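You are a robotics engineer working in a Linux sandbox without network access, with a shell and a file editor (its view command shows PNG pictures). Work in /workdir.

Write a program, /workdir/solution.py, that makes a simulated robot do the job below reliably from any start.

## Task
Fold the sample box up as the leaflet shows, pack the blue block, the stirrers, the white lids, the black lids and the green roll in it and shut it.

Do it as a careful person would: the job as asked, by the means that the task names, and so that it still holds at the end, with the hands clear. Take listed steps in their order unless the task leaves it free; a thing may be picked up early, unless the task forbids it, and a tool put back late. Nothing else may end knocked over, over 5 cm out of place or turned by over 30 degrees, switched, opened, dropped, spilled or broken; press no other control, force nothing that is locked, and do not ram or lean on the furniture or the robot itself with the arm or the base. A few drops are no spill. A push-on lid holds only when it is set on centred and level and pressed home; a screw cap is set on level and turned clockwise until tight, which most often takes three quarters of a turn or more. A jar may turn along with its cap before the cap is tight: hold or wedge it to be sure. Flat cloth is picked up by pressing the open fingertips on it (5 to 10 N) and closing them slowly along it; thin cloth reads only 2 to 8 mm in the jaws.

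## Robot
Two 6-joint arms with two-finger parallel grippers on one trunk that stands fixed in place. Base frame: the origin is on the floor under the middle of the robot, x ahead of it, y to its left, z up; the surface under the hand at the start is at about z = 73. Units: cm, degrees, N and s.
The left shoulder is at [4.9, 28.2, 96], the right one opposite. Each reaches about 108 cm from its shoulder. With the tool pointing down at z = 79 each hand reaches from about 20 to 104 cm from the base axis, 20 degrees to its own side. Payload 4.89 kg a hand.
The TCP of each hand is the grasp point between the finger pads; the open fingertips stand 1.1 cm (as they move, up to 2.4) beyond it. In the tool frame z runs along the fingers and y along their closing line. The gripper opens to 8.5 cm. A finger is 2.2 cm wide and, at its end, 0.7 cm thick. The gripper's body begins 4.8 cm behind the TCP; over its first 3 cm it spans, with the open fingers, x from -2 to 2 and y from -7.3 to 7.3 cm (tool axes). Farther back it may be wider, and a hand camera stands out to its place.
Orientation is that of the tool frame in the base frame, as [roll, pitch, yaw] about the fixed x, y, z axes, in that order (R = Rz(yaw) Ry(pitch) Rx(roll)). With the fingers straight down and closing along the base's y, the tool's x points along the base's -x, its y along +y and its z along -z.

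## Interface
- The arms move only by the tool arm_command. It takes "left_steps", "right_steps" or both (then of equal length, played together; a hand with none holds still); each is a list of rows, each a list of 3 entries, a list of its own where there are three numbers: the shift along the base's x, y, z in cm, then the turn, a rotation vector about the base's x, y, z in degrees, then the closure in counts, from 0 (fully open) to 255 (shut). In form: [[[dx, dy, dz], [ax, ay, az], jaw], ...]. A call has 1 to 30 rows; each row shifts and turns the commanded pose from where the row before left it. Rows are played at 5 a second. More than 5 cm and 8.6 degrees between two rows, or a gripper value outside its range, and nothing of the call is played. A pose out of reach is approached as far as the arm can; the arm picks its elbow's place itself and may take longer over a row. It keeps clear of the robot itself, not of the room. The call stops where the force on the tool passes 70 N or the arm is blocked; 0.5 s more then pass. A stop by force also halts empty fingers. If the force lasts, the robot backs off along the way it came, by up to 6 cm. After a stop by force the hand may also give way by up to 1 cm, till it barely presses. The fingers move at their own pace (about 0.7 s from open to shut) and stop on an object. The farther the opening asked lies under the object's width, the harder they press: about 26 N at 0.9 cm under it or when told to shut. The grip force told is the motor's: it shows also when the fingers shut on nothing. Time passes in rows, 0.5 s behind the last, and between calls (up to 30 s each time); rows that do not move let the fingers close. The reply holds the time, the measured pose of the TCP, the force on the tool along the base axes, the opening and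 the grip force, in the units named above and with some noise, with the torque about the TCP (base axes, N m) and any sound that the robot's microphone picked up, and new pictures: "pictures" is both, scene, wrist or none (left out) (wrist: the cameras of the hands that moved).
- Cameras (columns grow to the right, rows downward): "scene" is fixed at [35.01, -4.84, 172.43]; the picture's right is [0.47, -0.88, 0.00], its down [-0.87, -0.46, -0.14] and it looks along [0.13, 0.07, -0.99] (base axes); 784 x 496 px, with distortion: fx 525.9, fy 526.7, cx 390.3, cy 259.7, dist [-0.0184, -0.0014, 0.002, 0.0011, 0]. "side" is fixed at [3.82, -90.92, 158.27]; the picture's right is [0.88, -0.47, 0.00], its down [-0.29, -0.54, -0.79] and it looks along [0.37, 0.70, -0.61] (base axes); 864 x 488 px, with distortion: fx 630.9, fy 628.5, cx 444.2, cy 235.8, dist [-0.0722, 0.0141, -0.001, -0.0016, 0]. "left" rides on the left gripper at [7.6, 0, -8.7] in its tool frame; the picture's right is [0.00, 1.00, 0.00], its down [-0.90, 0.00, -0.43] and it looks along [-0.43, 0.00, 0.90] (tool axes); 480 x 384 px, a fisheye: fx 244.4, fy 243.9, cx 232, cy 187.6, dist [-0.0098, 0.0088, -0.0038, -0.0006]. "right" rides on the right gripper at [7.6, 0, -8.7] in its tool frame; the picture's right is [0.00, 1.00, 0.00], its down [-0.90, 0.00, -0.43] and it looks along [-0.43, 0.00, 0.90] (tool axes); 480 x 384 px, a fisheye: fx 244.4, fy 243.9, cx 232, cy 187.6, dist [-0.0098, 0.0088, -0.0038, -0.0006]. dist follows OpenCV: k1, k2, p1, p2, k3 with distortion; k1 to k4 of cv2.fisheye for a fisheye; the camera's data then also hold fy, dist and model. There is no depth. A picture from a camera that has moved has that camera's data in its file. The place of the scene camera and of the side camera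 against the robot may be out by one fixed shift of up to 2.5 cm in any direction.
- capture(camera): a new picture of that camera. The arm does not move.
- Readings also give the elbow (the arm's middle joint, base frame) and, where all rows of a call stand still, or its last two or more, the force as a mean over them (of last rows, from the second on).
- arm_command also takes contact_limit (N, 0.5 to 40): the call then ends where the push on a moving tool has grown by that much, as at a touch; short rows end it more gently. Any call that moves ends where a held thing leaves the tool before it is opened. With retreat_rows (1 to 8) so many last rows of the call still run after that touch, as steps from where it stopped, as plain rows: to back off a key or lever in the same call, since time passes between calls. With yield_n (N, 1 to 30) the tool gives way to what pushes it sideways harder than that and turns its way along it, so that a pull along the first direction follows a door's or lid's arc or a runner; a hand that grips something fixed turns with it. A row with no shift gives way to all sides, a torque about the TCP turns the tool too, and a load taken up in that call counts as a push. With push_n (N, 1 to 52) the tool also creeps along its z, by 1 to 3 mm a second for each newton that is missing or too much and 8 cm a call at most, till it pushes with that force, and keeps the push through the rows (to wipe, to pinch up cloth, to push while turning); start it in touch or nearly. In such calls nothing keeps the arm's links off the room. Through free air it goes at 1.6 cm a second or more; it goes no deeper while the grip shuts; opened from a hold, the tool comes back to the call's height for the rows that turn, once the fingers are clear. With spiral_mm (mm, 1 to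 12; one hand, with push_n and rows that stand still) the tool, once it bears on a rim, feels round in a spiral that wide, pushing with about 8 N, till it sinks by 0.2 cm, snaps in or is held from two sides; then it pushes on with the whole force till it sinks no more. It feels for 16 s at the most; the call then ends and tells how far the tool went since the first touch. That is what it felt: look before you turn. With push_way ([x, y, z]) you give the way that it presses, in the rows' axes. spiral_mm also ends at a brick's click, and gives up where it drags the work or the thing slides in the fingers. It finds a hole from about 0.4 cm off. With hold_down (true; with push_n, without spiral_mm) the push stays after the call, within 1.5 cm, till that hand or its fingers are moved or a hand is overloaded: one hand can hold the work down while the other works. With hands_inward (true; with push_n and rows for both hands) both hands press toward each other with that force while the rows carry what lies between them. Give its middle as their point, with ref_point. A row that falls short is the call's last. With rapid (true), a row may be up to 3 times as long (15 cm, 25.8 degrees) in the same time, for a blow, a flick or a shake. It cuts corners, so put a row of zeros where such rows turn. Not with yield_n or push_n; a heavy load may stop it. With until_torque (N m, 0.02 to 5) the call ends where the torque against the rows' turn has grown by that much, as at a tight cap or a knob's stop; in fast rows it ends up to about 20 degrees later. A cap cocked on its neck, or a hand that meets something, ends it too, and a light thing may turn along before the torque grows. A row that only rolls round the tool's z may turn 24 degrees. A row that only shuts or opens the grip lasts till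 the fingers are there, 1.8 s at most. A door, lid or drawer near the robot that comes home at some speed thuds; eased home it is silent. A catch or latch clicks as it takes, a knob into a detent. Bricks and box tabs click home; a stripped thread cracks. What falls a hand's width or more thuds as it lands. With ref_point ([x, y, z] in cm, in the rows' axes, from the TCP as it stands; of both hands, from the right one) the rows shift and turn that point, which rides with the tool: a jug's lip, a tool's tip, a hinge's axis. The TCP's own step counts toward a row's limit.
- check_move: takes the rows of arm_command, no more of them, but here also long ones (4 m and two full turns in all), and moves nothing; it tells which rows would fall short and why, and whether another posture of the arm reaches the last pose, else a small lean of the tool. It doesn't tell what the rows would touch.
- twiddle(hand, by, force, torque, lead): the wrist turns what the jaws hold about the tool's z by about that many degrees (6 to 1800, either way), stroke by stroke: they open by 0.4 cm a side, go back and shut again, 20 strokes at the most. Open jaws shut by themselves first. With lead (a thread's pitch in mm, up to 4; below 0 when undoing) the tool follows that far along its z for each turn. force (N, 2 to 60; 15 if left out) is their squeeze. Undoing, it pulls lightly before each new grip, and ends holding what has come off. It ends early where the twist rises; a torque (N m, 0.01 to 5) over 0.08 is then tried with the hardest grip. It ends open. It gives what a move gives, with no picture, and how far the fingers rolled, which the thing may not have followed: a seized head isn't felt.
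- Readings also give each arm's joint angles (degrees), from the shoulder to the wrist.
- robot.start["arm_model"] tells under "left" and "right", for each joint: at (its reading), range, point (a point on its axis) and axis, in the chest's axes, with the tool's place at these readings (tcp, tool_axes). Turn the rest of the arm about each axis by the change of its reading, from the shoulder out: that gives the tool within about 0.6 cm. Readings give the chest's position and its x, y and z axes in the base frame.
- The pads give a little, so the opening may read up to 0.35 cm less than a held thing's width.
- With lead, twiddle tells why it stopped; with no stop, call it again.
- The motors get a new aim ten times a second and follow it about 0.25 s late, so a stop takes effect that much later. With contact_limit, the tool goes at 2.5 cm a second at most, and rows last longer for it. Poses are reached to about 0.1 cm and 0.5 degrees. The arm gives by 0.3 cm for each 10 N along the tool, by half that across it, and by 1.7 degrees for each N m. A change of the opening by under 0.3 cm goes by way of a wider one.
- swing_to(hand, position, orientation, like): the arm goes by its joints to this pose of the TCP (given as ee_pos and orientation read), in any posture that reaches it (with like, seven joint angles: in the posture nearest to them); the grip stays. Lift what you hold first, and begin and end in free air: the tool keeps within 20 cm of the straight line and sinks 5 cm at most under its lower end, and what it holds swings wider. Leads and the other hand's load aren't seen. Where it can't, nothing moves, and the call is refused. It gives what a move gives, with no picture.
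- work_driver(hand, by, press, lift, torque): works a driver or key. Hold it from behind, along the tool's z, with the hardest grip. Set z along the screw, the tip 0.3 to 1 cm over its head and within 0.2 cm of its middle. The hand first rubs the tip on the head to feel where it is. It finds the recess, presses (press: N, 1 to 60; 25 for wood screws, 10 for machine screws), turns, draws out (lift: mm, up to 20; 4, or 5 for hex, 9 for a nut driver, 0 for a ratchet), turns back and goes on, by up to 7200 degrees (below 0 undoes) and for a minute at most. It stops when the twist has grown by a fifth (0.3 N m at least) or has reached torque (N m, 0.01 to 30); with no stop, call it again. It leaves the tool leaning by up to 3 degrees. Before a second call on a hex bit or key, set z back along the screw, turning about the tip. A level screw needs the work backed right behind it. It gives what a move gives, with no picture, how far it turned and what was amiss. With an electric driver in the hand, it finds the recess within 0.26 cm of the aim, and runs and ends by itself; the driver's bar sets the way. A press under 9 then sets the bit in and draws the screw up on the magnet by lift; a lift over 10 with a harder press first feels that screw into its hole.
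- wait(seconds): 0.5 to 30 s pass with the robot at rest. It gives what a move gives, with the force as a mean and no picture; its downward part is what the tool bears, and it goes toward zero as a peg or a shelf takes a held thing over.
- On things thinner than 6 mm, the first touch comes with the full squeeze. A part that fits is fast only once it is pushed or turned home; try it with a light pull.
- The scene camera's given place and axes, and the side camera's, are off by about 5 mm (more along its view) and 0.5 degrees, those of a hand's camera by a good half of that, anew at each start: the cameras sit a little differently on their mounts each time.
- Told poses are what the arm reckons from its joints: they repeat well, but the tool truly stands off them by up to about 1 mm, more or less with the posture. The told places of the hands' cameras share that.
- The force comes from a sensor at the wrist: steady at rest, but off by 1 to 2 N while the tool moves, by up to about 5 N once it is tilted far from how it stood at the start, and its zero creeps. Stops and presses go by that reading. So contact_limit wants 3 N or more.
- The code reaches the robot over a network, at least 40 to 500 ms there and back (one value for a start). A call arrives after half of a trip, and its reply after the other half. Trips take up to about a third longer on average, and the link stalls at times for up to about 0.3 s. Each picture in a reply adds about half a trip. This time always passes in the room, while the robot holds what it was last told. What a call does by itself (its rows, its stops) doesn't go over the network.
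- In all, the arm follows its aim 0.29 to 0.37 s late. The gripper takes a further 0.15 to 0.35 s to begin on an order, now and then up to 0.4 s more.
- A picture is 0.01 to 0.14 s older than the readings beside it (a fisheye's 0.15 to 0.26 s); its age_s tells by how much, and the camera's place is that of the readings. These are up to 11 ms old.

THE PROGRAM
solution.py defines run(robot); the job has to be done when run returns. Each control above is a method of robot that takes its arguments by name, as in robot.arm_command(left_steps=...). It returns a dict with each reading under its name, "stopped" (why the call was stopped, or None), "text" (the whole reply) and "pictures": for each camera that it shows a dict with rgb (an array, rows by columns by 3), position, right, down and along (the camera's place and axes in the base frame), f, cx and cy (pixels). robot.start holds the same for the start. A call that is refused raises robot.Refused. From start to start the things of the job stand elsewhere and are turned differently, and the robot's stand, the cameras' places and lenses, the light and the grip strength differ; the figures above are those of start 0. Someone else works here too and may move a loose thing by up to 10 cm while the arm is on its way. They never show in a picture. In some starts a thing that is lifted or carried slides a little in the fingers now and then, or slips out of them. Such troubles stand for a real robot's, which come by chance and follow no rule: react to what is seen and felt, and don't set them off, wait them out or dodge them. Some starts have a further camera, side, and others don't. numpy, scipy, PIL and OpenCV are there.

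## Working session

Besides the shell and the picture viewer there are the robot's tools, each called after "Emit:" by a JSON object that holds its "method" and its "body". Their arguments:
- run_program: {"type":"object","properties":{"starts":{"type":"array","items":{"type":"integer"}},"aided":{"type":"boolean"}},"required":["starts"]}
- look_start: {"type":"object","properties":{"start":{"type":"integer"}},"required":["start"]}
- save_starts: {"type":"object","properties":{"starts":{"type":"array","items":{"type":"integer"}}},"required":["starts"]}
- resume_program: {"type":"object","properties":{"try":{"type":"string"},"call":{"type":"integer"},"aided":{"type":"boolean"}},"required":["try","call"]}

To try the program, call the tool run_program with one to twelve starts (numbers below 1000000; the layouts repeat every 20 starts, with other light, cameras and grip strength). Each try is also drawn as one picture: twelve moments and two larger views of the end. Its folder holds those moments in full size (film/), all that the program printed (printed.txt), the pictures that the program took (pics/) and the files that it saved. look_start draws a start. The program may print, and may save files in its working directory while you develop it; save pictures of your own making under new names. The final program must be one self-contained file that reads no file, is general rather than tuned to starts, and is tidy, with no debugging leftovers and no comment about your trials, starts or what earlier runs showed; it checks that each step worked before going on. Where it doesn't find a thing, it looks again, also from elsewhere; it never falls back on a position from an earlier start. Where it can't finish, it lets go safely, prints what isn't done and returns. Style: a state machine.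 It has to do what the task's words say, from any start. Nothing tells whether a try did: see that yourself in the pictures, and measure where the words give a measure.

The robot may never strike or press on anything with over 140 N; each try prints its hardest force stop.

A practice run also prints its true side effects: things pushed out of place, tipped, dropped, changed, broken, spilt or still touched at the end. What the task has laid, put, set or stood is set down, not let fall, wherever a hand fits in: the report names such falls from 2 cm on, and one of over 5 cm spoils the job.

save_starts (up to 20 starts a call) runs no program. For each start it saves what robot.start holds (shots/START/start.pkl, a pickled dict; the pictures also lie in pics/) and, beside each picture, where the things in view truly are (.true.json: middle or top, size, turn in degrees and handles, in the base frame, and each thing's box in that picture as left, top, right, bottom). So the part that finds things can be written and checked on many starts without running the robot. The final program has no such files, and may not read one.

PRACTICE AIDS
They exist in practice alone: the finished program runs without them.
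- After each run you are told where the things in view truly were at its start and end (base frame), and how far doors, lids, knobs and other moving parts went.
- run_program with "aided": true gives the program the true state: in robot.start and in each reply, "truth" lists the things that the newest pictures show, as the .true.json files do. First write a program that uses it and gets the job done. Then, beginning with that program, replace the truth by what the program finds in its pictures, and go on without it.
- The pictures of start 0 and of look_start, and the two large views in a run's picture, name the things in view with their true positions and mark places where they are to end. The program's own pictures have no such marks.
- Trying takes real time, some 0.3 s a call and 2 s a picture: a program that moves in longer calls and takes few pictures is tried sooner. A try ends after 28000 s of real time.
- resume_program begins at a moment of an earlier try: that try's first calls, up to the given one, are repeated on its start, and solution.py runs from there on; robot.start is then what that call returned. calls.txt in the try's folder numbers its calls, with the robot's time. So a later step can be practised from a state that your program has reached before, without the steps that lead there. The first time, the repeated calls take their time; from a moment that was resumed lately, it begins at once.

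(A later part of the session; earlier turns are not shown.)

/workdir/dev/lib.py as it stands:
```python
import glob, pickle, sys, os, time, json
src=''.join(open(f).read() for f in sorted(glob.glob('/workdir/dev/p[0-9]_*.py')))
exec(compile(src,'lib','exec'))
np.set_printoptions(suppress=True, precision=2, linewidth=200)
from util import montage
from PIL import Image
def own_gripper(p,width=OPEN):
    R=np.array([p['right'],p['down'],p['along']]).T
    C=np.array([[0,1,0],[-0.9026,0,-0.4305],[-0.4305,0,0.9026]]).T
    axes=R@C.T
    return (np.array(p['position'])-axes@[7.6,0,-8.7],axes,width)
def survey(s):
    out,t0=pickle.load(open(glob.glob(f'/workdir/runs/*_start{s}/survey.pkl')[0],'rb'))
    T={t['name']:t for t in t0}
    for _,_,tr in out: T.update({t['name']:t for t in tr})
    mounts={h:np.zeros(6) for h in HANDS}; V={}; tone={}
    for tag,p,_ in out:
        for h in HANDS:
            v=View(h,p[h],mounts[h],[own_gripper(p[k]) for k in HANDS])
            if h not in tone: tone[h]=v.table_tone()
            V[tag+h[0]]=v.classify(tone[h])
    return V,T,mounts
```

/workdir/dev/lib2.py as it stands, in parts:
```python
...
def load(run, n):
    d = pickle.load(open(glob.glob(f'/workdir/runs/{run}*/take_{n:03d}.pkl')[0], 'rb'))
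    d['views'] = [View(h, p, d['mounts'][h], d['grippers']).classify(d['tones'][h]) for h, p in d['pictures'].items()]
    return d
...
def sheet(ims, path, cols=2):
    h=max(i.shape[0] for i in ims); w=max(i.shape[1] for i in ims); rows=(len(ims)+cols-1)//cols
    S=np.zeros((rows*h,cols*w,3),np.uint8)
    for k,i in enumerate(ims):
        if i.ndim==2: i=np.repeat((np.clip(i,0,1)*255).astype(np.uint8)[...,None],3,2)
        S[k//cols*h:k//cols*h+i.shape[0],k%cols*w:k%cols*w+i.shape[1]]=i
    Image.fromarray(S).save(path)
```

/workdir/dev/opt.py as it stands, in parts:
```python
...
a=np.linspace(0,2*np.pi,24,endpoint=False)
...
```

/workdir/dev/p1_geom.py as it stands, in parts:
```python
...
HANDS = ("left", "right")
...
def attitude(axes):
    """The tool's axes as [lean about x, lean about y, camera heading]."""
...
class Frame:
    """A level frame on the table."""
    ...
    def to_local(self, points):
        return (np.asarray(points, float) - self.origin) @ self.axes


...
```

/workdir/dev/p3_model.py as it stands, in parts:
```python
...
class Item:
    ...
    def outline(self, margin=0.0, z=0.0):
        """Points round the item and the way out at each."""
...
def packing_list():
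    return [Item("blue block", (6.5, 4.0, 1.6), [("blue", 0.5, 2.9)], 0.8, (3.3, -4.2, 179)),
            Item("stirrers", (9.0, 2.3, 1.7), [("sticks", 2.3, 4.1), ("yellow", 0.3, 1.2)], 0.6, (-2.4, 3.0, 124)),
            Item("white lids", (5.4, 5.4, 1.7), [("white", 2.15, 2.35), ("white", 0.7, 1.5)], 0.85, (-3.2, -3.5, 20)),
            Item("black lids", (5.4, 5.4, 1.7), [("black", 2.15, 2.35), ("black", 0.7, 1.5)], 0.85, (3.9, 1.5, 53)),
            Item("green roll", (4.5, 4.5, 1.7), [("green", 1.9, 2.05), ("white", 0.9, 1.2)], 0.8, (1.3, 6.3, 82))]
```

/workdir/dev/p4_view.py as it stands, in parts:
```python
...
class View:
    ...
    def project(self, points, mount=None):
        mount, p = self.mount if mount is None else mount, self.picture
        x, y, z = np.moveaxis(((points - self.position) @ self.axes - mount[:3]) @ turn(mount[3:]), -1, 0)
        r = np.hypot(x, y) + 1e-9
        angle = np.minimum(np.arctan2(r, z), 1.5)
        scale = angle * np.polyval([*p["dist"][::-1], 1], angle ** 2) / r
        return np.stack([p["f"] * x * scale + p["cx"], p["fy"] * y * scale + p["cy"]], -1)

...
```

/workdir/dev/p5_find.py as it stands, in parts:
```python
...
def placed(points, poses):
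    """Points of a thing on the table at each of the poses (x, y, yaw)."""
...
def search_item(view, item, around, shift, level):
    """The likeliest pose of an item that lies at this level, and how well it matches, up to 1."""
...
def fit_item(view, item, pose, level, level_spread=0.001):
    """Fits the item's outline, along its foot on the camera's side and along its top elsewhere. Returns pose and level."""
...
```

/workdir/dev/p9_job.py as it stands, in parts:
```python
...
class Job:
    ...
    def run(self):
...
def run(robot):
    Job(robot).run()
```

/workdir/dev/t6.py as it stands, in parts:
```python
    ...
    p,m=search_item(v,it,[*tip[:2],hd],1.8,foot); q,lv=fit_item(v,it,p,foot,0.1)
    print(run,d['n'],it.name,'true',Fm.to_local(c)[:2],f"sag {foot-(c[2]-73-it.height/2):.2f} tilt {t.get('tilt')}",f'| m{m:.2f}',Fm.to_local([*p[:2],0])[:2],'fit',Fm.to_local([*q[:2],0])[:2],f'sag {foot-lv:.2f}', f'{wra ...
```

View /workdir/pics/a.png

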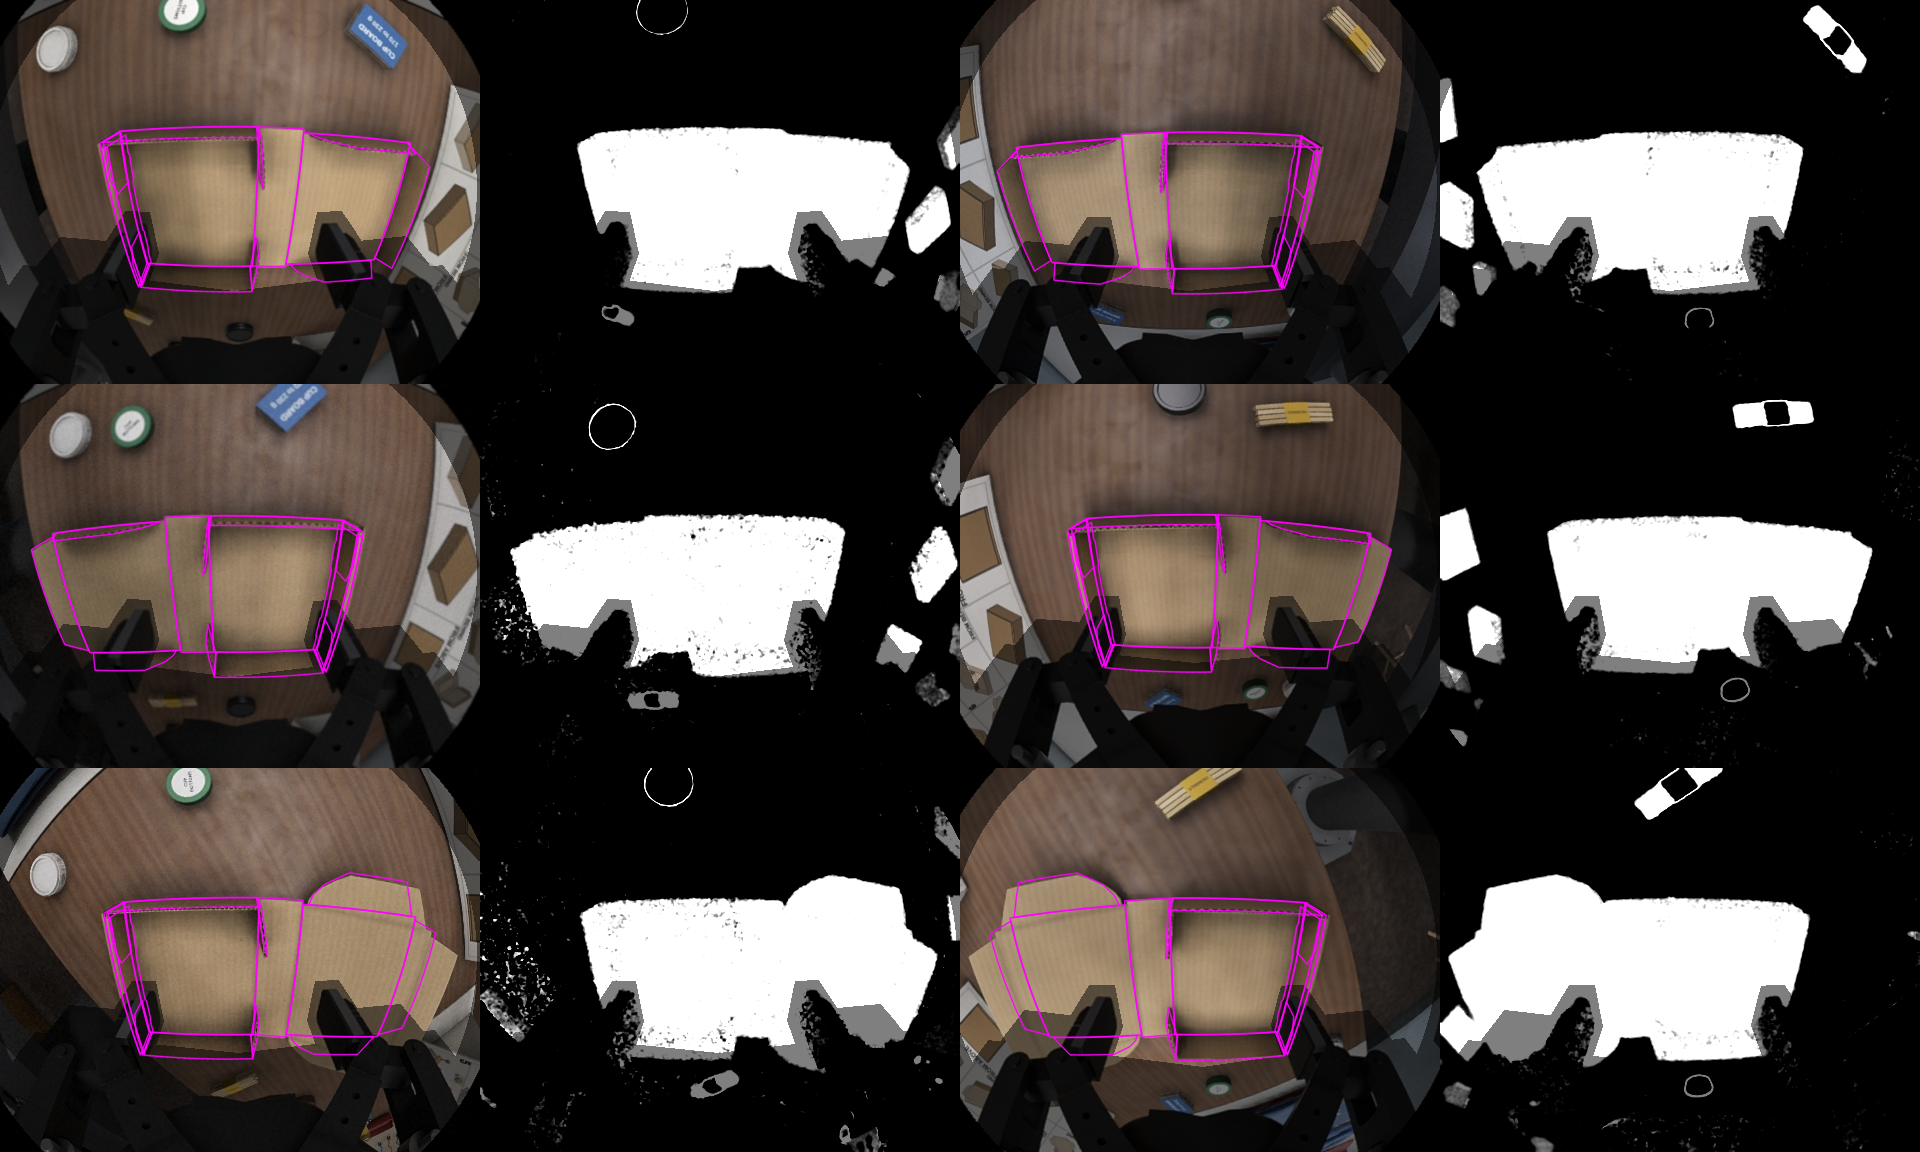

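```bash
cd /workdir/dev && cat opt.py; cat > t8.py <<'EOF'
from lib2 import *
ims=[]
for f in sorted(glob.glob(f'/workdir/runs/02[67]*/take_*.pkl')):
    d=pickle.load(open(f,'rb')); run=f.split('/')[3]
    if not d['tag'].startswith(('PACK','CLEAR')) or len(d['pictures'])!=1: continue
    h=list(d['pictures'])[0]; tcp,ax,w=d['grippers'][HANDS.index(h)]
    if w<7: continue
    d=load(run,d['n']); it=min(packing_list(),key=lambda i:np.linalg.norm(np.array(d['truth'][i.name]['centre'][:2])-tcp[:2])); t=d['truth'][it.name]
    c=np.array(t['centre']); Fm=Frame(*c[:2],0,attitude(ax)[2]); v=d['views'][0]; lv=round(c[2]-73-it.height/2,1); lv=0.3 if lv>0.15 else 0
    p,m=search_item(v,it,[*tcp[:2],0],1.8,lv); q,_=fit_item(v,it,p,lv)
    print(run,d['n'],it.name.ljust(10),h[0],f'm{m:.2f}',Fm.to_local([*p[:2],0])[:2],'fit',Fm.to_local([*q[:2],0])[:2],'mount',d['mounts'][h])
    if run.startswith('027') and len(ims)<20:
        px=v.project(np.array([*c[:2],74.])).astype(int); im=cv2.resize((255*(v.picture['rgb']/255.)**0.7).astype(np.uint8),None,fx=3,fy=3,interpolation=cv2.INTER_CUBIC)
        for pose,col in ((q,(255,0,255)),(np.array([*c[:2],t['yaw']]),(0,255,0))):
            for z in (lv,lv+it.height):
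                for x,y in (v.project(placed(it.outline(0,z)[0],pose))+0.5)*3-0.5: cv2.circle(im,(int(round(x)),int(round(y))),1,col,-1)
        ims.append(im[max(0,px[1]*3-170):px[1]*3+170,max(0,px[0]*3-130):px[0]*3+130])
sheet(ims,'/workdir/pics/a.png',7)
EOF
python3 t8.py
```

```text
import numpy as np, sys
from scipy.optimize import minimize
rng=np.random.default_rng(int(sys.argv[1]))
IT=[(6.5,4.0),(9,2.3),(5.4,5.4),(5.4,5.4),(4.5,4.5)]
def rect_pts(hx,hy,n=5):
    t=np.linspace(-1,1,n); return np.vstack([np.c_[t*hx,t*0+hy],np.c_[t*hx,t*0-hy],np.c_[t*0+hx,t*hy],np.c_[t*0-hx,t*hy]])
def tf(P,p):
    c,s=np.cos(p[2]),np.sin(p[2]); return P@np.array([[c,s],[-s,c]])+p[:2]
def sd(P,k,p):
    c,s=np.cos(p[2]),np.sin(p[2]); Q=(P-p[:2])@np.array([[c,-s],[s,c]]); L,W=IT[k]
    if L==W: return np.linalg.norm(Q,axis=1)-L/2
    d=abs(Q)-[L/2,W/2]; return np.linalg.norm(np.maximum(d,0),axis=1)+np.minimum(d.max(1),0)
a=np.linspace(0,2*np.pi,24,endpoint=False)
OUT=[np.c_[np.cos(a),np.sin(a)]*L/2 if L==W else rect_pts(L/2,W/2,7) for L,W in IT]
def cons(x):
    X=x[:15].reshape(5,3); o=[]
    for k,p in enumerate(X):
        W=IT[k][1]; P=tf(OUT[k],p)
        o+=[P[:,0].min()+6.4,7.1-P[:,0].max(),9.0-P[:,1].max(),9.0+P[:,1].min()]
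        for s in (1,-1):
            F=tf(rect_pts(1.1,0.55,3)+[0,s*(W/2+0.55)],p)
            K=tf(np.array([[-1.35,s*(W/2+2.65)],[1.35,s*(W/2+2.65)]]),p)
            o+=list(K[:,0]+6.8)+list(9.5-abs(K[:,1]))+list(np.maximum(7.17-K[:,0],np.minimum(4.0-abs(K[:,1]),9.5-K[:,0])))
            for j in range(k): o.append(sd(F,j,X[j]).min())
        for j in range(k): o.append(min(sd(P,j,X[j]).min(),sd(tf(OUT[j],X[j]),k,p).min()))
    return np.array(o)-x[15]
best=[]
import time; t=time.time()
while time.time()-t<150:
    x=np.r_[np.c_[rng.uniform(-4,5,5),rng.uniform(-6,6,5),rng.choice([0,np.pi/2,0.8,-0.8],5)+rng.normal(0,.1,5)].ravel(),-1]
    r=minimize(lambda x:-x[15],x,jac=lambda x:-np.eye(16)[15],constraints={'type':'ineq','fun':cons},method='SLSQP',options={'maxiter':40})
    m=(cons(r.x)+r.x[15]).min(); best.append((m,r.x))
best.sort(key=lambda b:-b[0])
print(len(best))
for m,x in best[:4]: print(round(m,2),[(round(float(p[0]),1),round(float(p[1]),1),round(np.degrees(p[2])%180)) for p in x[:15].reshape(5,3)])
026_start1 10 green roll l m1.00 [ 0.06 -0.04] fit [ 0.   -0.05] mount [ 0.03  0.04 -0.43  0.18  0.04  0.05]
026_start16 10 blue block l m1.00 [0.25 0.52] fit [-0.    0.06] mount [ 0.11  0.18  1.   -0.14  0.17 -0.25]
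026_start16 25 green roll l m0.98 [0.04 0.2 ] fit [0.04 0.08] mount [ 0.11  0.18  1.   -0.14  0.17 -0.25]
026_start4 10 green roll l m1.00 [0.03 0.02] fit [ 0.03 -0.02] mount [-0.03  0.16  0.47 -0.34  0.09 -0.04]
026_start7 10 blue block l m1.00 [ 0.27 -0.19] fit [-0.02  0.  ] mount [-0.02  0.03  0.15  0.17 -0.   -0.04]
027_start10 176 blue block l m1.00 [ 0.33 -0.15] fit [ 0.02 -0.14] mount [ 0.23 -0.13 -0.36  0.1  -0.   -0.36]
027_start10 195 stirrers   r m1.00 [0.15 0.02] fit [ 0.35 -0.04] mount [-0.2   0.13 -0.    0.07  0.05  0.13]
027_start10 214 white lids l m0.97 [-0.18 -0.09] fit [-0.13 -0.09] mount [ 0.23 -0.13 -0.36  0.1  -0.   -0.36]
027_start10 233 black lids r m1.00 [ 0.27 -0.1 ] fit [ 0.44 -0.07] mount [-0.2   0.13 -0.    0.07  0.05  0.13]
027_start10 258 black lids r m0.67 [0.47 0.2 ] fit [0.28 0.09] mount [-0.2   0.13 -0.    0.07  0.05  0.13]
027_start10 270 black lids r m0.66 [0.5  0.18] fit [0.34 0.09] mount [-0.2   0.13 -0.    0.07  0.05  0.13]
027_start10 282 black lids r m0.69 [0.55 0.18] fit [0.41 0.09] mount [-0.2   0.13 -0.    0.07  0.05  0.13]
027_start13 10 stirrers   r m1.00 [-0.17 -0.11] fit [-0.08 -0.06] mount [-0.24 -0.1   0.35 -0.18  0.09 -0.12]
027_start13 25 white lids l m1.00 [-0.   -0.05] fit [ 0.16 -0.12] mount [-0.13  0.18 -0.08  0.17 -0.11  0.09]
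027_start13 184 blue block l m1.00 [ 0.01 -0.36] fit [-0.06 -0.06] mount [-0.13  0.18 -0.08  0.17 -0.11  0.09]
027_start13 203 stirrers   r m1.00 [-0.13 -0.02] fit [ 0.01 -0.02] mount [-0.24 -0.1   0.35 -0.18  0.09 -0.12]
027_start13 222 stirrers   l m0.88 [-0.17 -0.13] fit [-0.03 -0.31] mount [-0.13  0.18 -0.08  0.17 -0.11  0.09]
027_start13 247 stirrers   l m1.00 [ 0.08 -0.16] fit [ 0.18 -0.22] mount [-0.13  0.18 -0.08  0.17 -0.11  0.09]
027_start13 262 stirrers   l m1.00 [-0.01 -0.2 ] fit [-0.18 -0.2 ] mount [-0.13  0.18 -0.08  0.17 -0.11  0.09]
027_start4 10 green roll l m1.00 [-0.03 -0.02] fit [ 0.04 -0.03] mount [-0.02  0.15  0.48 -0.35  0.08 -0.01]
027_start4 177 blue block l m1.00 [0.22 0.16] fit [-0.05 -0.  ] mount [-0.02  0.15  0.48 -0.35  0.08 -0.01]
027_start4 201 blue block l m1.00 [0.01 0.38] fit [ 0.01 -0.03] mount [-0.02  0.15  0.48 -0.35  0.08 -0.01]
027_start4 216 blue block l m1.00 [0.1  0.22] fit [-0.02 -0.03] mount [-0.02  0.15  0.48 -0.35  0.08 -0.01]
027_start4 231 blue block l m1.00 [0.27 0.28] fit [-0.   -0.02] mount [-0.02  0.15  0.48 -0.35  0.08 -0.01]
027_start4 250 stirrers   r m1.00 [0.09 0.05] fit [0.28 0.01] mount [-0.07 -0.05 -0.25  0.01  0.46  0.06]
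027_start4 272 stirrers   r m1.00 [0.15 0.09] fit [0.3  0.06] mount [-0.07 -0.05 -0.25  0.01  0.46  0.06]
027_start4 291 stirrers   r m1.00 [-0.03 -0.11] fit [ 0.08 -0.1 ] mount [-0.07 -0.05 -0.25  0.01  0.46  0.06]
027_start4 310 white lids l m1.00 [0.09 0.05] fit [0.21 0.09] mount [-0.02  0.15  0.48 -0.35  0.08 -0.01]
027_start4 337 white lids l m1.00 [0.04 0.16] fit [0.01 0.02] mount [-0.02  0.15  0.48 -0.35  0.08 -0.01]
027_start4 356 black lids r m1.00 [ 0.61 -0.06] fit [ 0.37 -0.05] mount [-0.07 -0.05 -0.25  0.01  0.46  0.06]
027_start4 381 black lids r m0.92 [0.09 0.13] fit [0.09 0.17] mount [-0.07 -0.05 -0.25  0.01  0.46  0.06]
027_start4 406 black lids r m0.91 [0.19 0.18] fit [0.13 0.19] mount [-0.07 -0.05 -0.25  0.01  0.46  0.06]
027_start4 431 black lids r m0.92 [0.16 0.09] fit [0.12 0.11] mount [-0.07 -0.05 -0.25  0.01  0.46  0.06]
027_start7 10 blue block l m1.00 [-0.03 -0.3 ] fit [-0.02 -0.05] mount [ 0.01  0.02  0.13  0.15 -0.02 -0.11]
027_start7 172 blue block l m1.00 [ 0.23 -0.31] fit [-0.07 -0.04] mount [ 0.01  0.02  0.13  0.15 -0.02 -0.11]
027_start7 197 blue block l m1.00 [ 0.2  -0.04] fit [ 0.02 -0.05] mount [ 0.01  0.02  0.13  0.15 -0.02 -0.11]
027_start7 222 blue block l m1.00 [ 0.3  -0.09] fit [ 0.02 -0.06] mount [ 0.01  0.02  0.13  0.15 -0.02 -0.11]
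027_start7 247 blue block l m1.00 [0.33 0.25] fit [-0.  -0.1] mount [ 0.01  0.02  0.13  0.15 -0.02 -0.11]
```

View /workdir/pics/a.png

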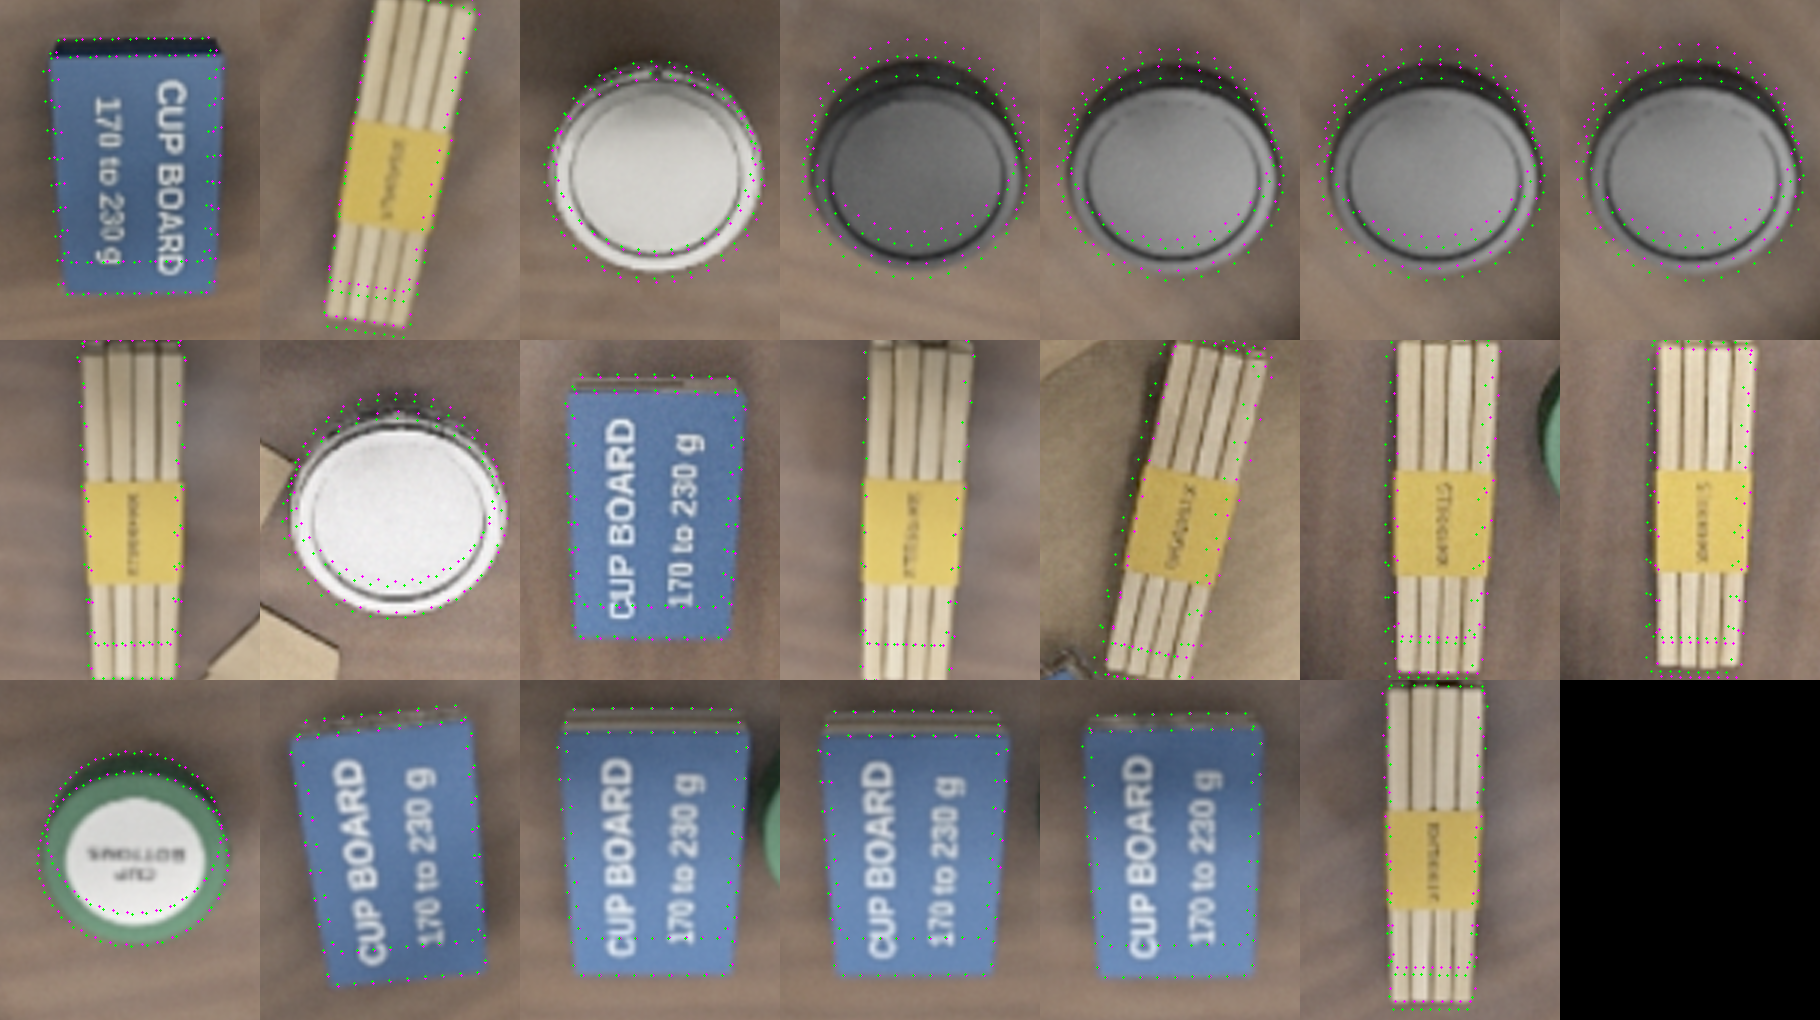

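```bash
cd /workdir && ls && ls dev && wc -l dev/p*_*.py && cat B L S
```

```text
B
L
S
__pycache__
dev
pics
runs
shots
solution.py
start0
avg.pkl
base.py
base2.py
col.py
dbg.py
e1.py
e2.py
e3.py
e4.py
e5.py
e6.py
e7.py
e8.py
e9.py
lib.py
lib2.py
old
old_fold.py
opt.py
p1_geom.py
p2_arms.py
p3_model.py
p4_view.py
p5_find.py
p6_rig.py
p7_fold.py
p8_pack.py
p9_job.py
smoke.py
t1.py
t2.py
t3.py
t4.py
t5.py
t6.py
t7.py
t8.py
util.py
  123 dev/p1_geom.py
  143 dev/p2_arms.py
  106 dev/p3_model.py
  101 dev/p4_view.py
  189 dev/p5_find.py
  198 dev/p6_rig.py
  187 dev/p7_fold.py
  201 dev/p8_pack.py
  215 dev/p9_job.py
 1463 total
#!/usr/bin/env python3
"""B [try call] [stop=step name]: dev build"""
import sys, glob, base64, py_compile, os
os.chdir('/workdir')
a = [x for x in sys.argv[1:] if not x.startswith('stop=')]; stop = next((x[5:] for x in sys.argv[1:] if x.startswith('stop=')), None)
blob = base64.b64encode(open(glob.glob(f'runs/{a[0]}*/state_{int(a[1]):03d}.pkl')[0], 'rb').read()).decode() if a else None
src = ''.join(open(f).read() for f in sorted(glob.glob('dev/p[0-9]_*.py')) + ['dev/dbg.py'])
open('solution.py', 'w').write(src + f'\ndef run(robot):\n    dev_run(robot, {blob!r}, {stop!r})\n')
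py_compile.compile('solution.py', doraise=True); os.system('date')
#!/bin/bash
# L prefix : print printed + log
d=$(ls -d /workdir/runs/$1* | tail -1); echo $d; cat $d/printed.txt | tail -20; cat $d/log.txt
#!/bin/bash
# S run from to : log between calls
d=$(ls -d /workdir/runs/$1* | tail -1)
awk -v a=$2 -v b=$3 '{ if (match($0,/^  \[[0-9]+\]/)) n=substr($0,4,RLENGTH-4)+0; if (n>=a && n<=b) print }' $d/log.txt | sed -e 's/ (the readings are from after the stop)//; s/; the commanded pose is now the measured one//; s/ tilt0//; s/ w8.[45][0-9]//g; s/ stops so far: [0-9]*, the hardest at [0-9]* N//; s/the force on the tool changed by as much as was asked.*/TOUCH/; s/ RS=.. LS=.. RFE=90 LFE=90//' | grep -v "${4:-XXXX}" | cut -c1-200
```

```bash
cd /workdir && cat dev/p1_*.py dev/p2_*.py dev/p3_*.py
```

```text
"""Folds the sample box in the leaflet's order, packs the five items and shuts the lid.

The box's frame has its origin under the middle of the box's floor, u toward the lid, v to the left and z up.
Lengths are in cm, angles in degrees and forces in N.
"""
import itertools
import re
from collections import Counter, namedtuple
from enum import Enum, auto

import cv2
import numpy as np
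from scipy.spatial.transform import Rotation

# The robot
TABLE_Z = 73.0
HANDS = ("left", "right")
DOWN = np.diag([-1.0, 1.0, -1.0])
OPEN = 8.5
PAD_HALF = 1.1
PAD_THICK = 0.75
GIVE = 0.034  # how far the arm gives for each N
WRIST_LENGTH = 24.2
WRIST_OFFSET = 12.7
WRIST_CLEAR = 28.8  # the wrist can't come nearer to its arm's column
ROLL_LIMIT = 171.0
HIGH = 16.0  # the fingertips clear the box at this height

# The box's blank
CARD = 0.3
MID = CARD / 2
WALL = 4.72
SIDE_V = 9.64
END_U = 7.64
EAR_U = 7.32
LID_U = END_U + WALL
LID_V = 9.2
FLAP_U = 26.62
FLAP = 3.9
WING = 3.9
FRONT_U = -17.9


def sin(deg):
    return np.sin(np.radians(deg))


def cos(deg):
    return np.cos(np.radians(deg))


def turn(vector):
    return Rotation.from_rotvec(np.radians(vector)).as_matrix()


def rot_x(deg):
    return turn([deg, 0, 0])


def rot_y(deg):
    return turn([0, deg, 0])


def rot_z(deg):
    return turn([0, 0, deg])


def tip_reach(width):
    """How far the fingertips stand beyond the TCP at this opening."""
    return np.sqrt(5.75 ** 2 - (width / 2 - 0.57) ** 2) - 3.3


def jaw_counts(width):
    return int(np.clip(round(255 * (1 - width / OPEN)), 0, 255))


def facing(camera_heading, lean=0.0, lean_heading=None):
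    """Fingers down, the camera toward a heading, the wrist leant toward a heading."""
    heading = camera_heading if lean_heading is None else lean_heading
    return turn(lean * np.array([-sin(heading), cos(heading), 0])) @ rot_z(camera_heading + 180) @ DOWN


def wrap(deg):
    return (deg + 180) % 360 - 180


def attitude(axes):
    """The tool's axes as [lean about x, lean about y, camera heading]."""
    swing = np.cross([0, 0, -1.0], axes[:, 2])
    size = np.linalg.norm(swing)
    lean = swing / max(size, 1e-9) * np.degrees(np.arctan2(size, -axes[2, 2]))
    camera = turn(-lean) @ axes[:, 0]
    return np.array([lean[0], lean[1], np.degrees(np.arctan2(camera[1], camera[0]))])


def axes_of(angles):
    return turn([angles[0], angles[1], 0]) @ facing(angles[2])


class Way:
    """A waypoint: the place of a point of the fingertips, the tool's axes and the opening."""

    def __init__(self, point, axes, width, step=4.0, offset=(0, 0, 0), rest=0):
        self.axes = axes
        self.tcp = np.asarray(point, float) - np.asarray(offset, float) - axes[:, 2] * tip_reach(width)
        self.width, self.step, self.rest = width, step, rest


class Frame:
    """A level frame on the table."""

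    def __init__(self, x, y, z, yaw):
        self.origin, self.yaw, self.axes = np.array([x, y, z], float), yaw, rot_z(yaw)

    def to_base(self, points):
        return self.origin + np.asarray(points, float) @ self.axes.T

    def to_local(self, points):
        return (np.asarray(points, float) - self.origin) @ self.axes


class Failed(Exception):
    """A move or a look didn't go as it should."""


class Arms:
    """Turns waypoints into rows and keeps track of what the arms were last told."""

    def __init__(self, robot):
        self.robot = robot
        self.reading = robot.start
        self.aim = {hand: self.pose(hand) for hand in HANDS}
        self.width = {hand: self.opening(hand) for hand in HANDS}
        self.column = {hand: np.add(robot.start["chest position"], robot.start["arm_model"][hand]["point"][0])[:2]
                       for hand in HANDS}
        self.heard = ""

    def pose(self, hand):
        axes = Rotation.from_euler("xyz", self.reading[hand + "_orientation"], degrees=True).as_matrix()
        return np.array(self.reading[hand + "_ee_pos"], float), axes

    def opening(self, hand):
        return min(OPEN, self.reading[hand + "_grip_width"])

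    def force(self, hand):
        return np.array(self.reading[hand + "_ft_force"], float)

    def tip(self, hand):
        tcp, axes = self.pose(hand)
        return tcp + axes[:, 2] * tip_reach(self.opening(hand))

    def send(self, rows, **options):
        self.reading = self.robot.arm_command(**{hand + "_steps": r for hand, r in rows.items()}, **options)
        self.heard += self.reading["text"]
        if self.reading["stopped"]:
            self.aim = {hand: self.pose(hand) for hand in HANDS}
        return self.reading["stopped"]

    def wrist(self, hand, tcp, axes):
        """Where the wrist stands, seen from above, from its arm's column."""
        return (tcp - WRIST_LENGTH * axes[:, 2])[:2] - self.column[hand]

    def roll(self, hand, tcp, axes):
        """The last joint's angle in this pose; it can't pass through 180 degrees."""
        wrist = self.wrist(hand, tcp, axes)
        swing = np.degrees(np.arcsin(min(1.0, WRIST_OFFSET / np.linalg.norm(wrist))))
        pan = np.degrees(np.arctan2(wrist[1], wrist[0])) + (swing if hand == "left" else -swing)
        return wrap(attitude(axes)[2] - pan - 180)

    def eased(self, hand, tcp, axes):
        """The axes, leant away from the arm's column and turned off the last joint's stop where that is needed."""
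        wrist = self.wrist(hand, tcp, axes)
        distance = np.linalg.norm(wrist)
        lean = np.degrees(max(0.0, WRIST_CLEAR - distance) / WRIST_LENGTH)
        axes = turn(lean * np.array([-wrist[1], wrist[0], 0]) / distance) @ axes
        roll = self.roll(hand, tcp, axes)
        return rot_z(np.clip(roll, -ROLL_LIMIT, ROLL_LIMIT) - roll) @ axes

    def sample(self, frame, tracks):
        """One pose and opening for each row and hand; the hands' waypoints are reached together."""
        poses = {hand: [] for hand in tracks}
        now = {hand: self.aim[hand] for hand in tracks}
        for k in range(max(map(len, tracks.values()))):
            legs, count, rest = {}, 1, 0
            for hand, track in tracks.items():
                way = track[min(k, len(track) - 1)]
                tcp = frame.to_base(way.tcp)
                axes = self.eased(hand, tcp, frame.axes @ way.axes)
                shift, start = tcp - now[hand][0], attitude(now[hand][1])
                spin = attitude(axes) - start
                spin[2] = wrap(spin[2])
                if abs(spin[2]) > 30:
                    rolled = self.roll(hand, tcp, axes) - self.roll(hand, *now[hand])
                    spin[2] += 360 * round((rolled - spin[2]) / 360)
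                count = max(count, np.linalg.norm(shift) / way.step, np.linalg.norm(spin) / 8.0)
                rest = max(rest, way.rest if k < len(track) else 0)
                legs[hand] = (now[hand][0], start, shift, spin, way.width)
                now[hand] = (tcp, axes)
            count = int(np.ceil(count - 1e-6))
            for hand, (tcp, start, shift, spin, width) in legs.items():
                for part in np.minimum(np.arange(1, count + rest + 1) / count, 1.0):
                    poses[hand].append((tcp + part * shift, axes_of(start + part * spin), width))
        return poses

    def rows_along(self, poses):
        """Rows from the present aim through the poses, with the number of the pose each row heads for."""
        rows, index = {hand: [] for hand in poses}, []
        now = dict(self.aim)
        for k in range(len(next(iter(poses.values())))):
            legs = {}
            for hand, track in poses.items():
                tcp, axes, width = track[k]
                spin = Rotation.from_matrix(axes @ now[hand][1].T).as_rotvec(degrees=True)
                legs[hand] = (tcp - now[hand][0], spin, width)
                now[hand] = (tcp, axes)
            count = int(max(max(np.linalg.norm(s) / 4.9, np.linalg.norm(w) / 8.5) for s, w, _ in legs.values())) + 1
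            for hand, (shift, spin, width) in legs.items():
                rows[hand] += [[(shift / count).tolist(), (spin / count).tolist(), jaw_counts(width)]] * count
            index += [k] * count
        return rows, index

    def move(self, frame, tracks, carrying=False, **options):
        """Plays the waypoints; returns why the move was stopped, or None."""
        poses = self.sample(frame, tracks)
        while next(iter(poses.values())):
            rows, index = self.rows_along(poses)
            count = max(n for n in range(1, min(30, len(index)) + 1) if n == len(index) or index[n] != index[n - 1])
            stopped = self.send({hand: r[:count] for hand, r in rows.items()}, **options)
            done = index[count - 1]
            if stopped:
                row = re.search(r"row (\d+)", stopped)
                done = index[min(int(row.group(1)), count) - 1] if row else done
            for hand, track in poses.items():
                self.width[hand] = track[done][2]
                if not stopped:
                    short = f"{hand} hand out of reach" in self.reading["text"]
                    self.aim[hand] = self.pose(hand) if short else track[done][:2]
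            if stopped and (carrying or "left the tool" not in stopped):
                return stopped
            poses = {hand: track[min(done + 1, len(track) - bool(stopped)):] for hand, track in poses.items()}
        return None

    def reaches(self, frame, hand, ways):
        """Whether the arm can follow these waypoints."""
        poses = self.sample(frame, {hand: ways})[hand]
        rows, now = [], self.aim[hand]
        for tcp, axes, width in poses[::-(len(poses) // 12 + 1)][::-1]:
            spin = Rotation.from_matrix(axes @ now[1].T).as_rotvec(degrees=True)
            rows.append([(tcp - now[0]).tolist(), spin.tolist(), jaw_counts(width)])
            now = (tcp, axes)
        return "fall short" not in self.robot.check_move(**{hand + "_steps": rows})["text"]

    def settle(self, hand):
        """Takes the measured pose of a hand in free air as its aim, if the two have drifted apart."""
        if np.linalg.norm(self.pose(hand)[0] - self.aim[hand][0]) > 0.2:
            self.aim[hand] = self.pose(hand)

    def press(self, hand, newtons):
        """Presses straight down with one hand and leaves the push on."""
        rows = [[[0, 0, 0], [0, 0, 0], jaw_counts(self.width[hand])]] * 4
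        self.send({hand: rows}, push_n=newtons, hold_down=True, push_way=[0, 0, -1])

    def unpress(self, hand):
        """After a kept push the aim lies below the tool by what the arm gives."""
        tcp, axes = self.pose(hand)
        self.aim[hand] = (tcp - [0, 0, GIVE * max(0.0, self.force(hand)[2])], self.aim[hand][1])


def side_name(side):
    return "left" if side > 0 else "right"


def cut_pattern():
    """The blank's panels as name: (parent, a point of the crease, the way out from it, outline)."""
    def both(half):
        return half + [(u, -v) for u, v in reversed(half)]

    panels = {
        "floor": (None, (0, 0), (1, 0), both([(-END_U, SIDE_V), (END_U, SIDE_V)])),
        "front wall": ("floor", (-END_U, 0), (-1, 0), both([(-12.36, SIDE_V), (-END_U, SIDE_V)])),
        "wall top": ("front wall", (-12.36, 0), (-1, 0), both([(-13.05, LID_V), (-12.36, LID_V)])),
        "inner wall": ("wall top", (-13.05, 0), (-1, 0),
                       both([(-17.6, 3.4), (-17.9, 3.9), (-17.9, 6.7), (-17.6, 7.2), (-17.6, LID_V), (-13.05, LID_V)])),
        "back wall": ("floor", (END_U, 0), (1, 0), both([(END_U, SIDE_V), (LID_U, SIDE_V)])),
        "lid": ("back wall", (LID_U, 0), (1, 0), both([(LID_U, LID_V), (FLAP_U, LID_V)])),
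        "flap": ("lid", (FLAP_U, 0), (1, 0), both([(FLAP_U, 8.8), (FLAP_U + FLAP, 7.6)])),
    }
    for side in (1, -1):
        name, top = side_name(side), SIDE_V + WALL
        halves = {
            "side": ("floor", (0, SIDE_V), (0, 1), [(-EAR_U, SIDE_V), (EAR_U, SIDE_V), (EAR_U, top), (-EAR_U, top)]),
            "front ear": (name + " side", (-EAR_U, 0), (-1, 0),
                          [(-EAR_U, 10.0), (-EAR_U, 14.16), (-11.3, 14.16), (-13.36, 13.1), (-13.36, 10.0)]),
            "back ear": (name + " side", (EAR_U, 0), (1, 0),
                         [(EAR_U, 10.0), (EAR_U, 14.16), (10.8, 14.16), (12.76, 13.1), (12.76, 10.0)]),
            "wing": ("lid", (0, LID_V), (0, 1),
                     [(13.0, LID_V), (26.0, LID_V), (24.5, LID_V + WING), (17.2, LID_V + WING), (14.5, 11.55), (13.4, 10.3)]),
        }
        for part, (parent, crease, out, outline) in halves.items():
            mirror = np.array([1, side])
            panels[f"{name} {part}"] = (parent, crease * mirror, out * mirror, outline * mirror)
    return panels


def rim_of(outline):
    """Points along a flat panel's rim, and the way out of the panel at each."""
    corners = np.array([[u, v, MID] for u, v in outline])
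    rim, out = [], []
    for a, b in zip(corners, np.roll(corners, -1, 0)):
        count = max(1, round(np.linalg.norm(b - a) / 0.6))
        rim += [a + (b - a) * k / count for k in range(count)]
        normal = np.cross(b - a, [0, 0, 1]) / np.linalg.norm(b - a)
        out += [normal * np.sign(normal @ (a - corners.mean(0)))] * count
    return np.array(rim), np.array(out)


PANELS = cut_pattern()
RIMS = {name: rim_of(outline) for name, (_, _, _, outline) in PANELS.items()}
Panel = namedtuple("Panel", "rim out normal")


def folded(angles):
    """The panels in the box's frame, with the creases bent by these angles."""
    places, panels = {None: (np.eye(3), np.zeros(3))}, {}
    for name, (parent, crease, (out_u, out_v), _) in PANELS.items():
        bend, pivot = turn(angles.get(name, 0.0) * np.array([out_v, -out_u, 0])), np.array([*crease, MID])
        axes, shift = places[parent]
        axes, shift = places[name] = (axes @ bend, shift + axes @ (pivot - bend @ pivot))
        rim, out = RIMS[name]
        panels[name] = Panel(rim @ axes.T + shift, out @ axes.T, axes[:, 2])
    return panels


class Item:
    """A thing to pack, round or oblong along its own x.

    Its marks are (colour, from, to) along or out from its middle, the outermost first; it is known by a match of `sure`.
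    Its slot is its place (u, v, turn) on the box's floor, which leaves room for the fingers.
    """

    def __init__(self, name, size, marks, sure, slot):
        self.name, self.sure, self.slot = name, sure, np.array(slot, float)
        self.length, self.width, self.height = size
        self.round = self.length == self.width
        self.marks = [(colour, self.patch(near, far)) for colour, near, far in marks]
        self.pose = None

    def patch(self, near, far):
        if self.round:
            flat = [(r * cos(a), r * sin(a)) for r in (near, far) for a in np.arange(0, 360, 30) + 40 * r]
        else:
            flat = [(sign * u, v * self.width)
                    for sign in (1, -1) for u in np.linspace(near, far, 4) for v in (-0.36, 0, 0.36)]
        return np.c_[flat, np.full(len(flat), self.height)]

    def outline(self, margin=0.0, z=0.0):
        """Points round the item and the way out at each."""
        if self.round:
            out = np.array([[cos(a), sin(a), 0] for a in range(0, 360, 10)])
            return out * (self.width / 2 + margin) + [0, 0, z], out
        half = np.array([self.length / 2, self.width / 2, 0])
        out = np.repeat([[1, 0, 0], [0, 1, 0], [-1, 0, 0], [0, -1, 0]], 9, 0)
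        along = np.tile(np.linspace(-0.9, 0.9, 9), 4)[:, None] * np.cross([0, 0, 1], out)
        return (out + along) * half + margin * out + [0, 0, z], out


def packing_list():
    return [Item("blue block", (6.5, 4.0, 1.6), [("blue", 0.5, 2.9)], 0.8, (3.3, -4.2, 179)),
            Item("stirrers", (9.0, 2.3, 1.7), [("sticks", 2.3, 4.1), ("yellow", 0.3, 1.2)], 0.6, (-2.4, 3.0, 124)),
            Item("white lids", (5.4, 5.4, 1.7), [("white", 2.15, 2.35), ("white", 0.7, 1.5)], 0.85, (-3.2, -3.5, 20)),
            Item("black lids", (5.4, 5.4, 1.7), [("black", 2.15, 2.35), ("black", 0.7, 1.5)], 0.85, (3.9, 1.5, 53)),
            Item("green roll", (4.5, 4.5, 1.7), [("green", 1.9, 2.05), ("white", 0.9, 1.2)], 0.8, (1.3, 6.3, 82))]
```

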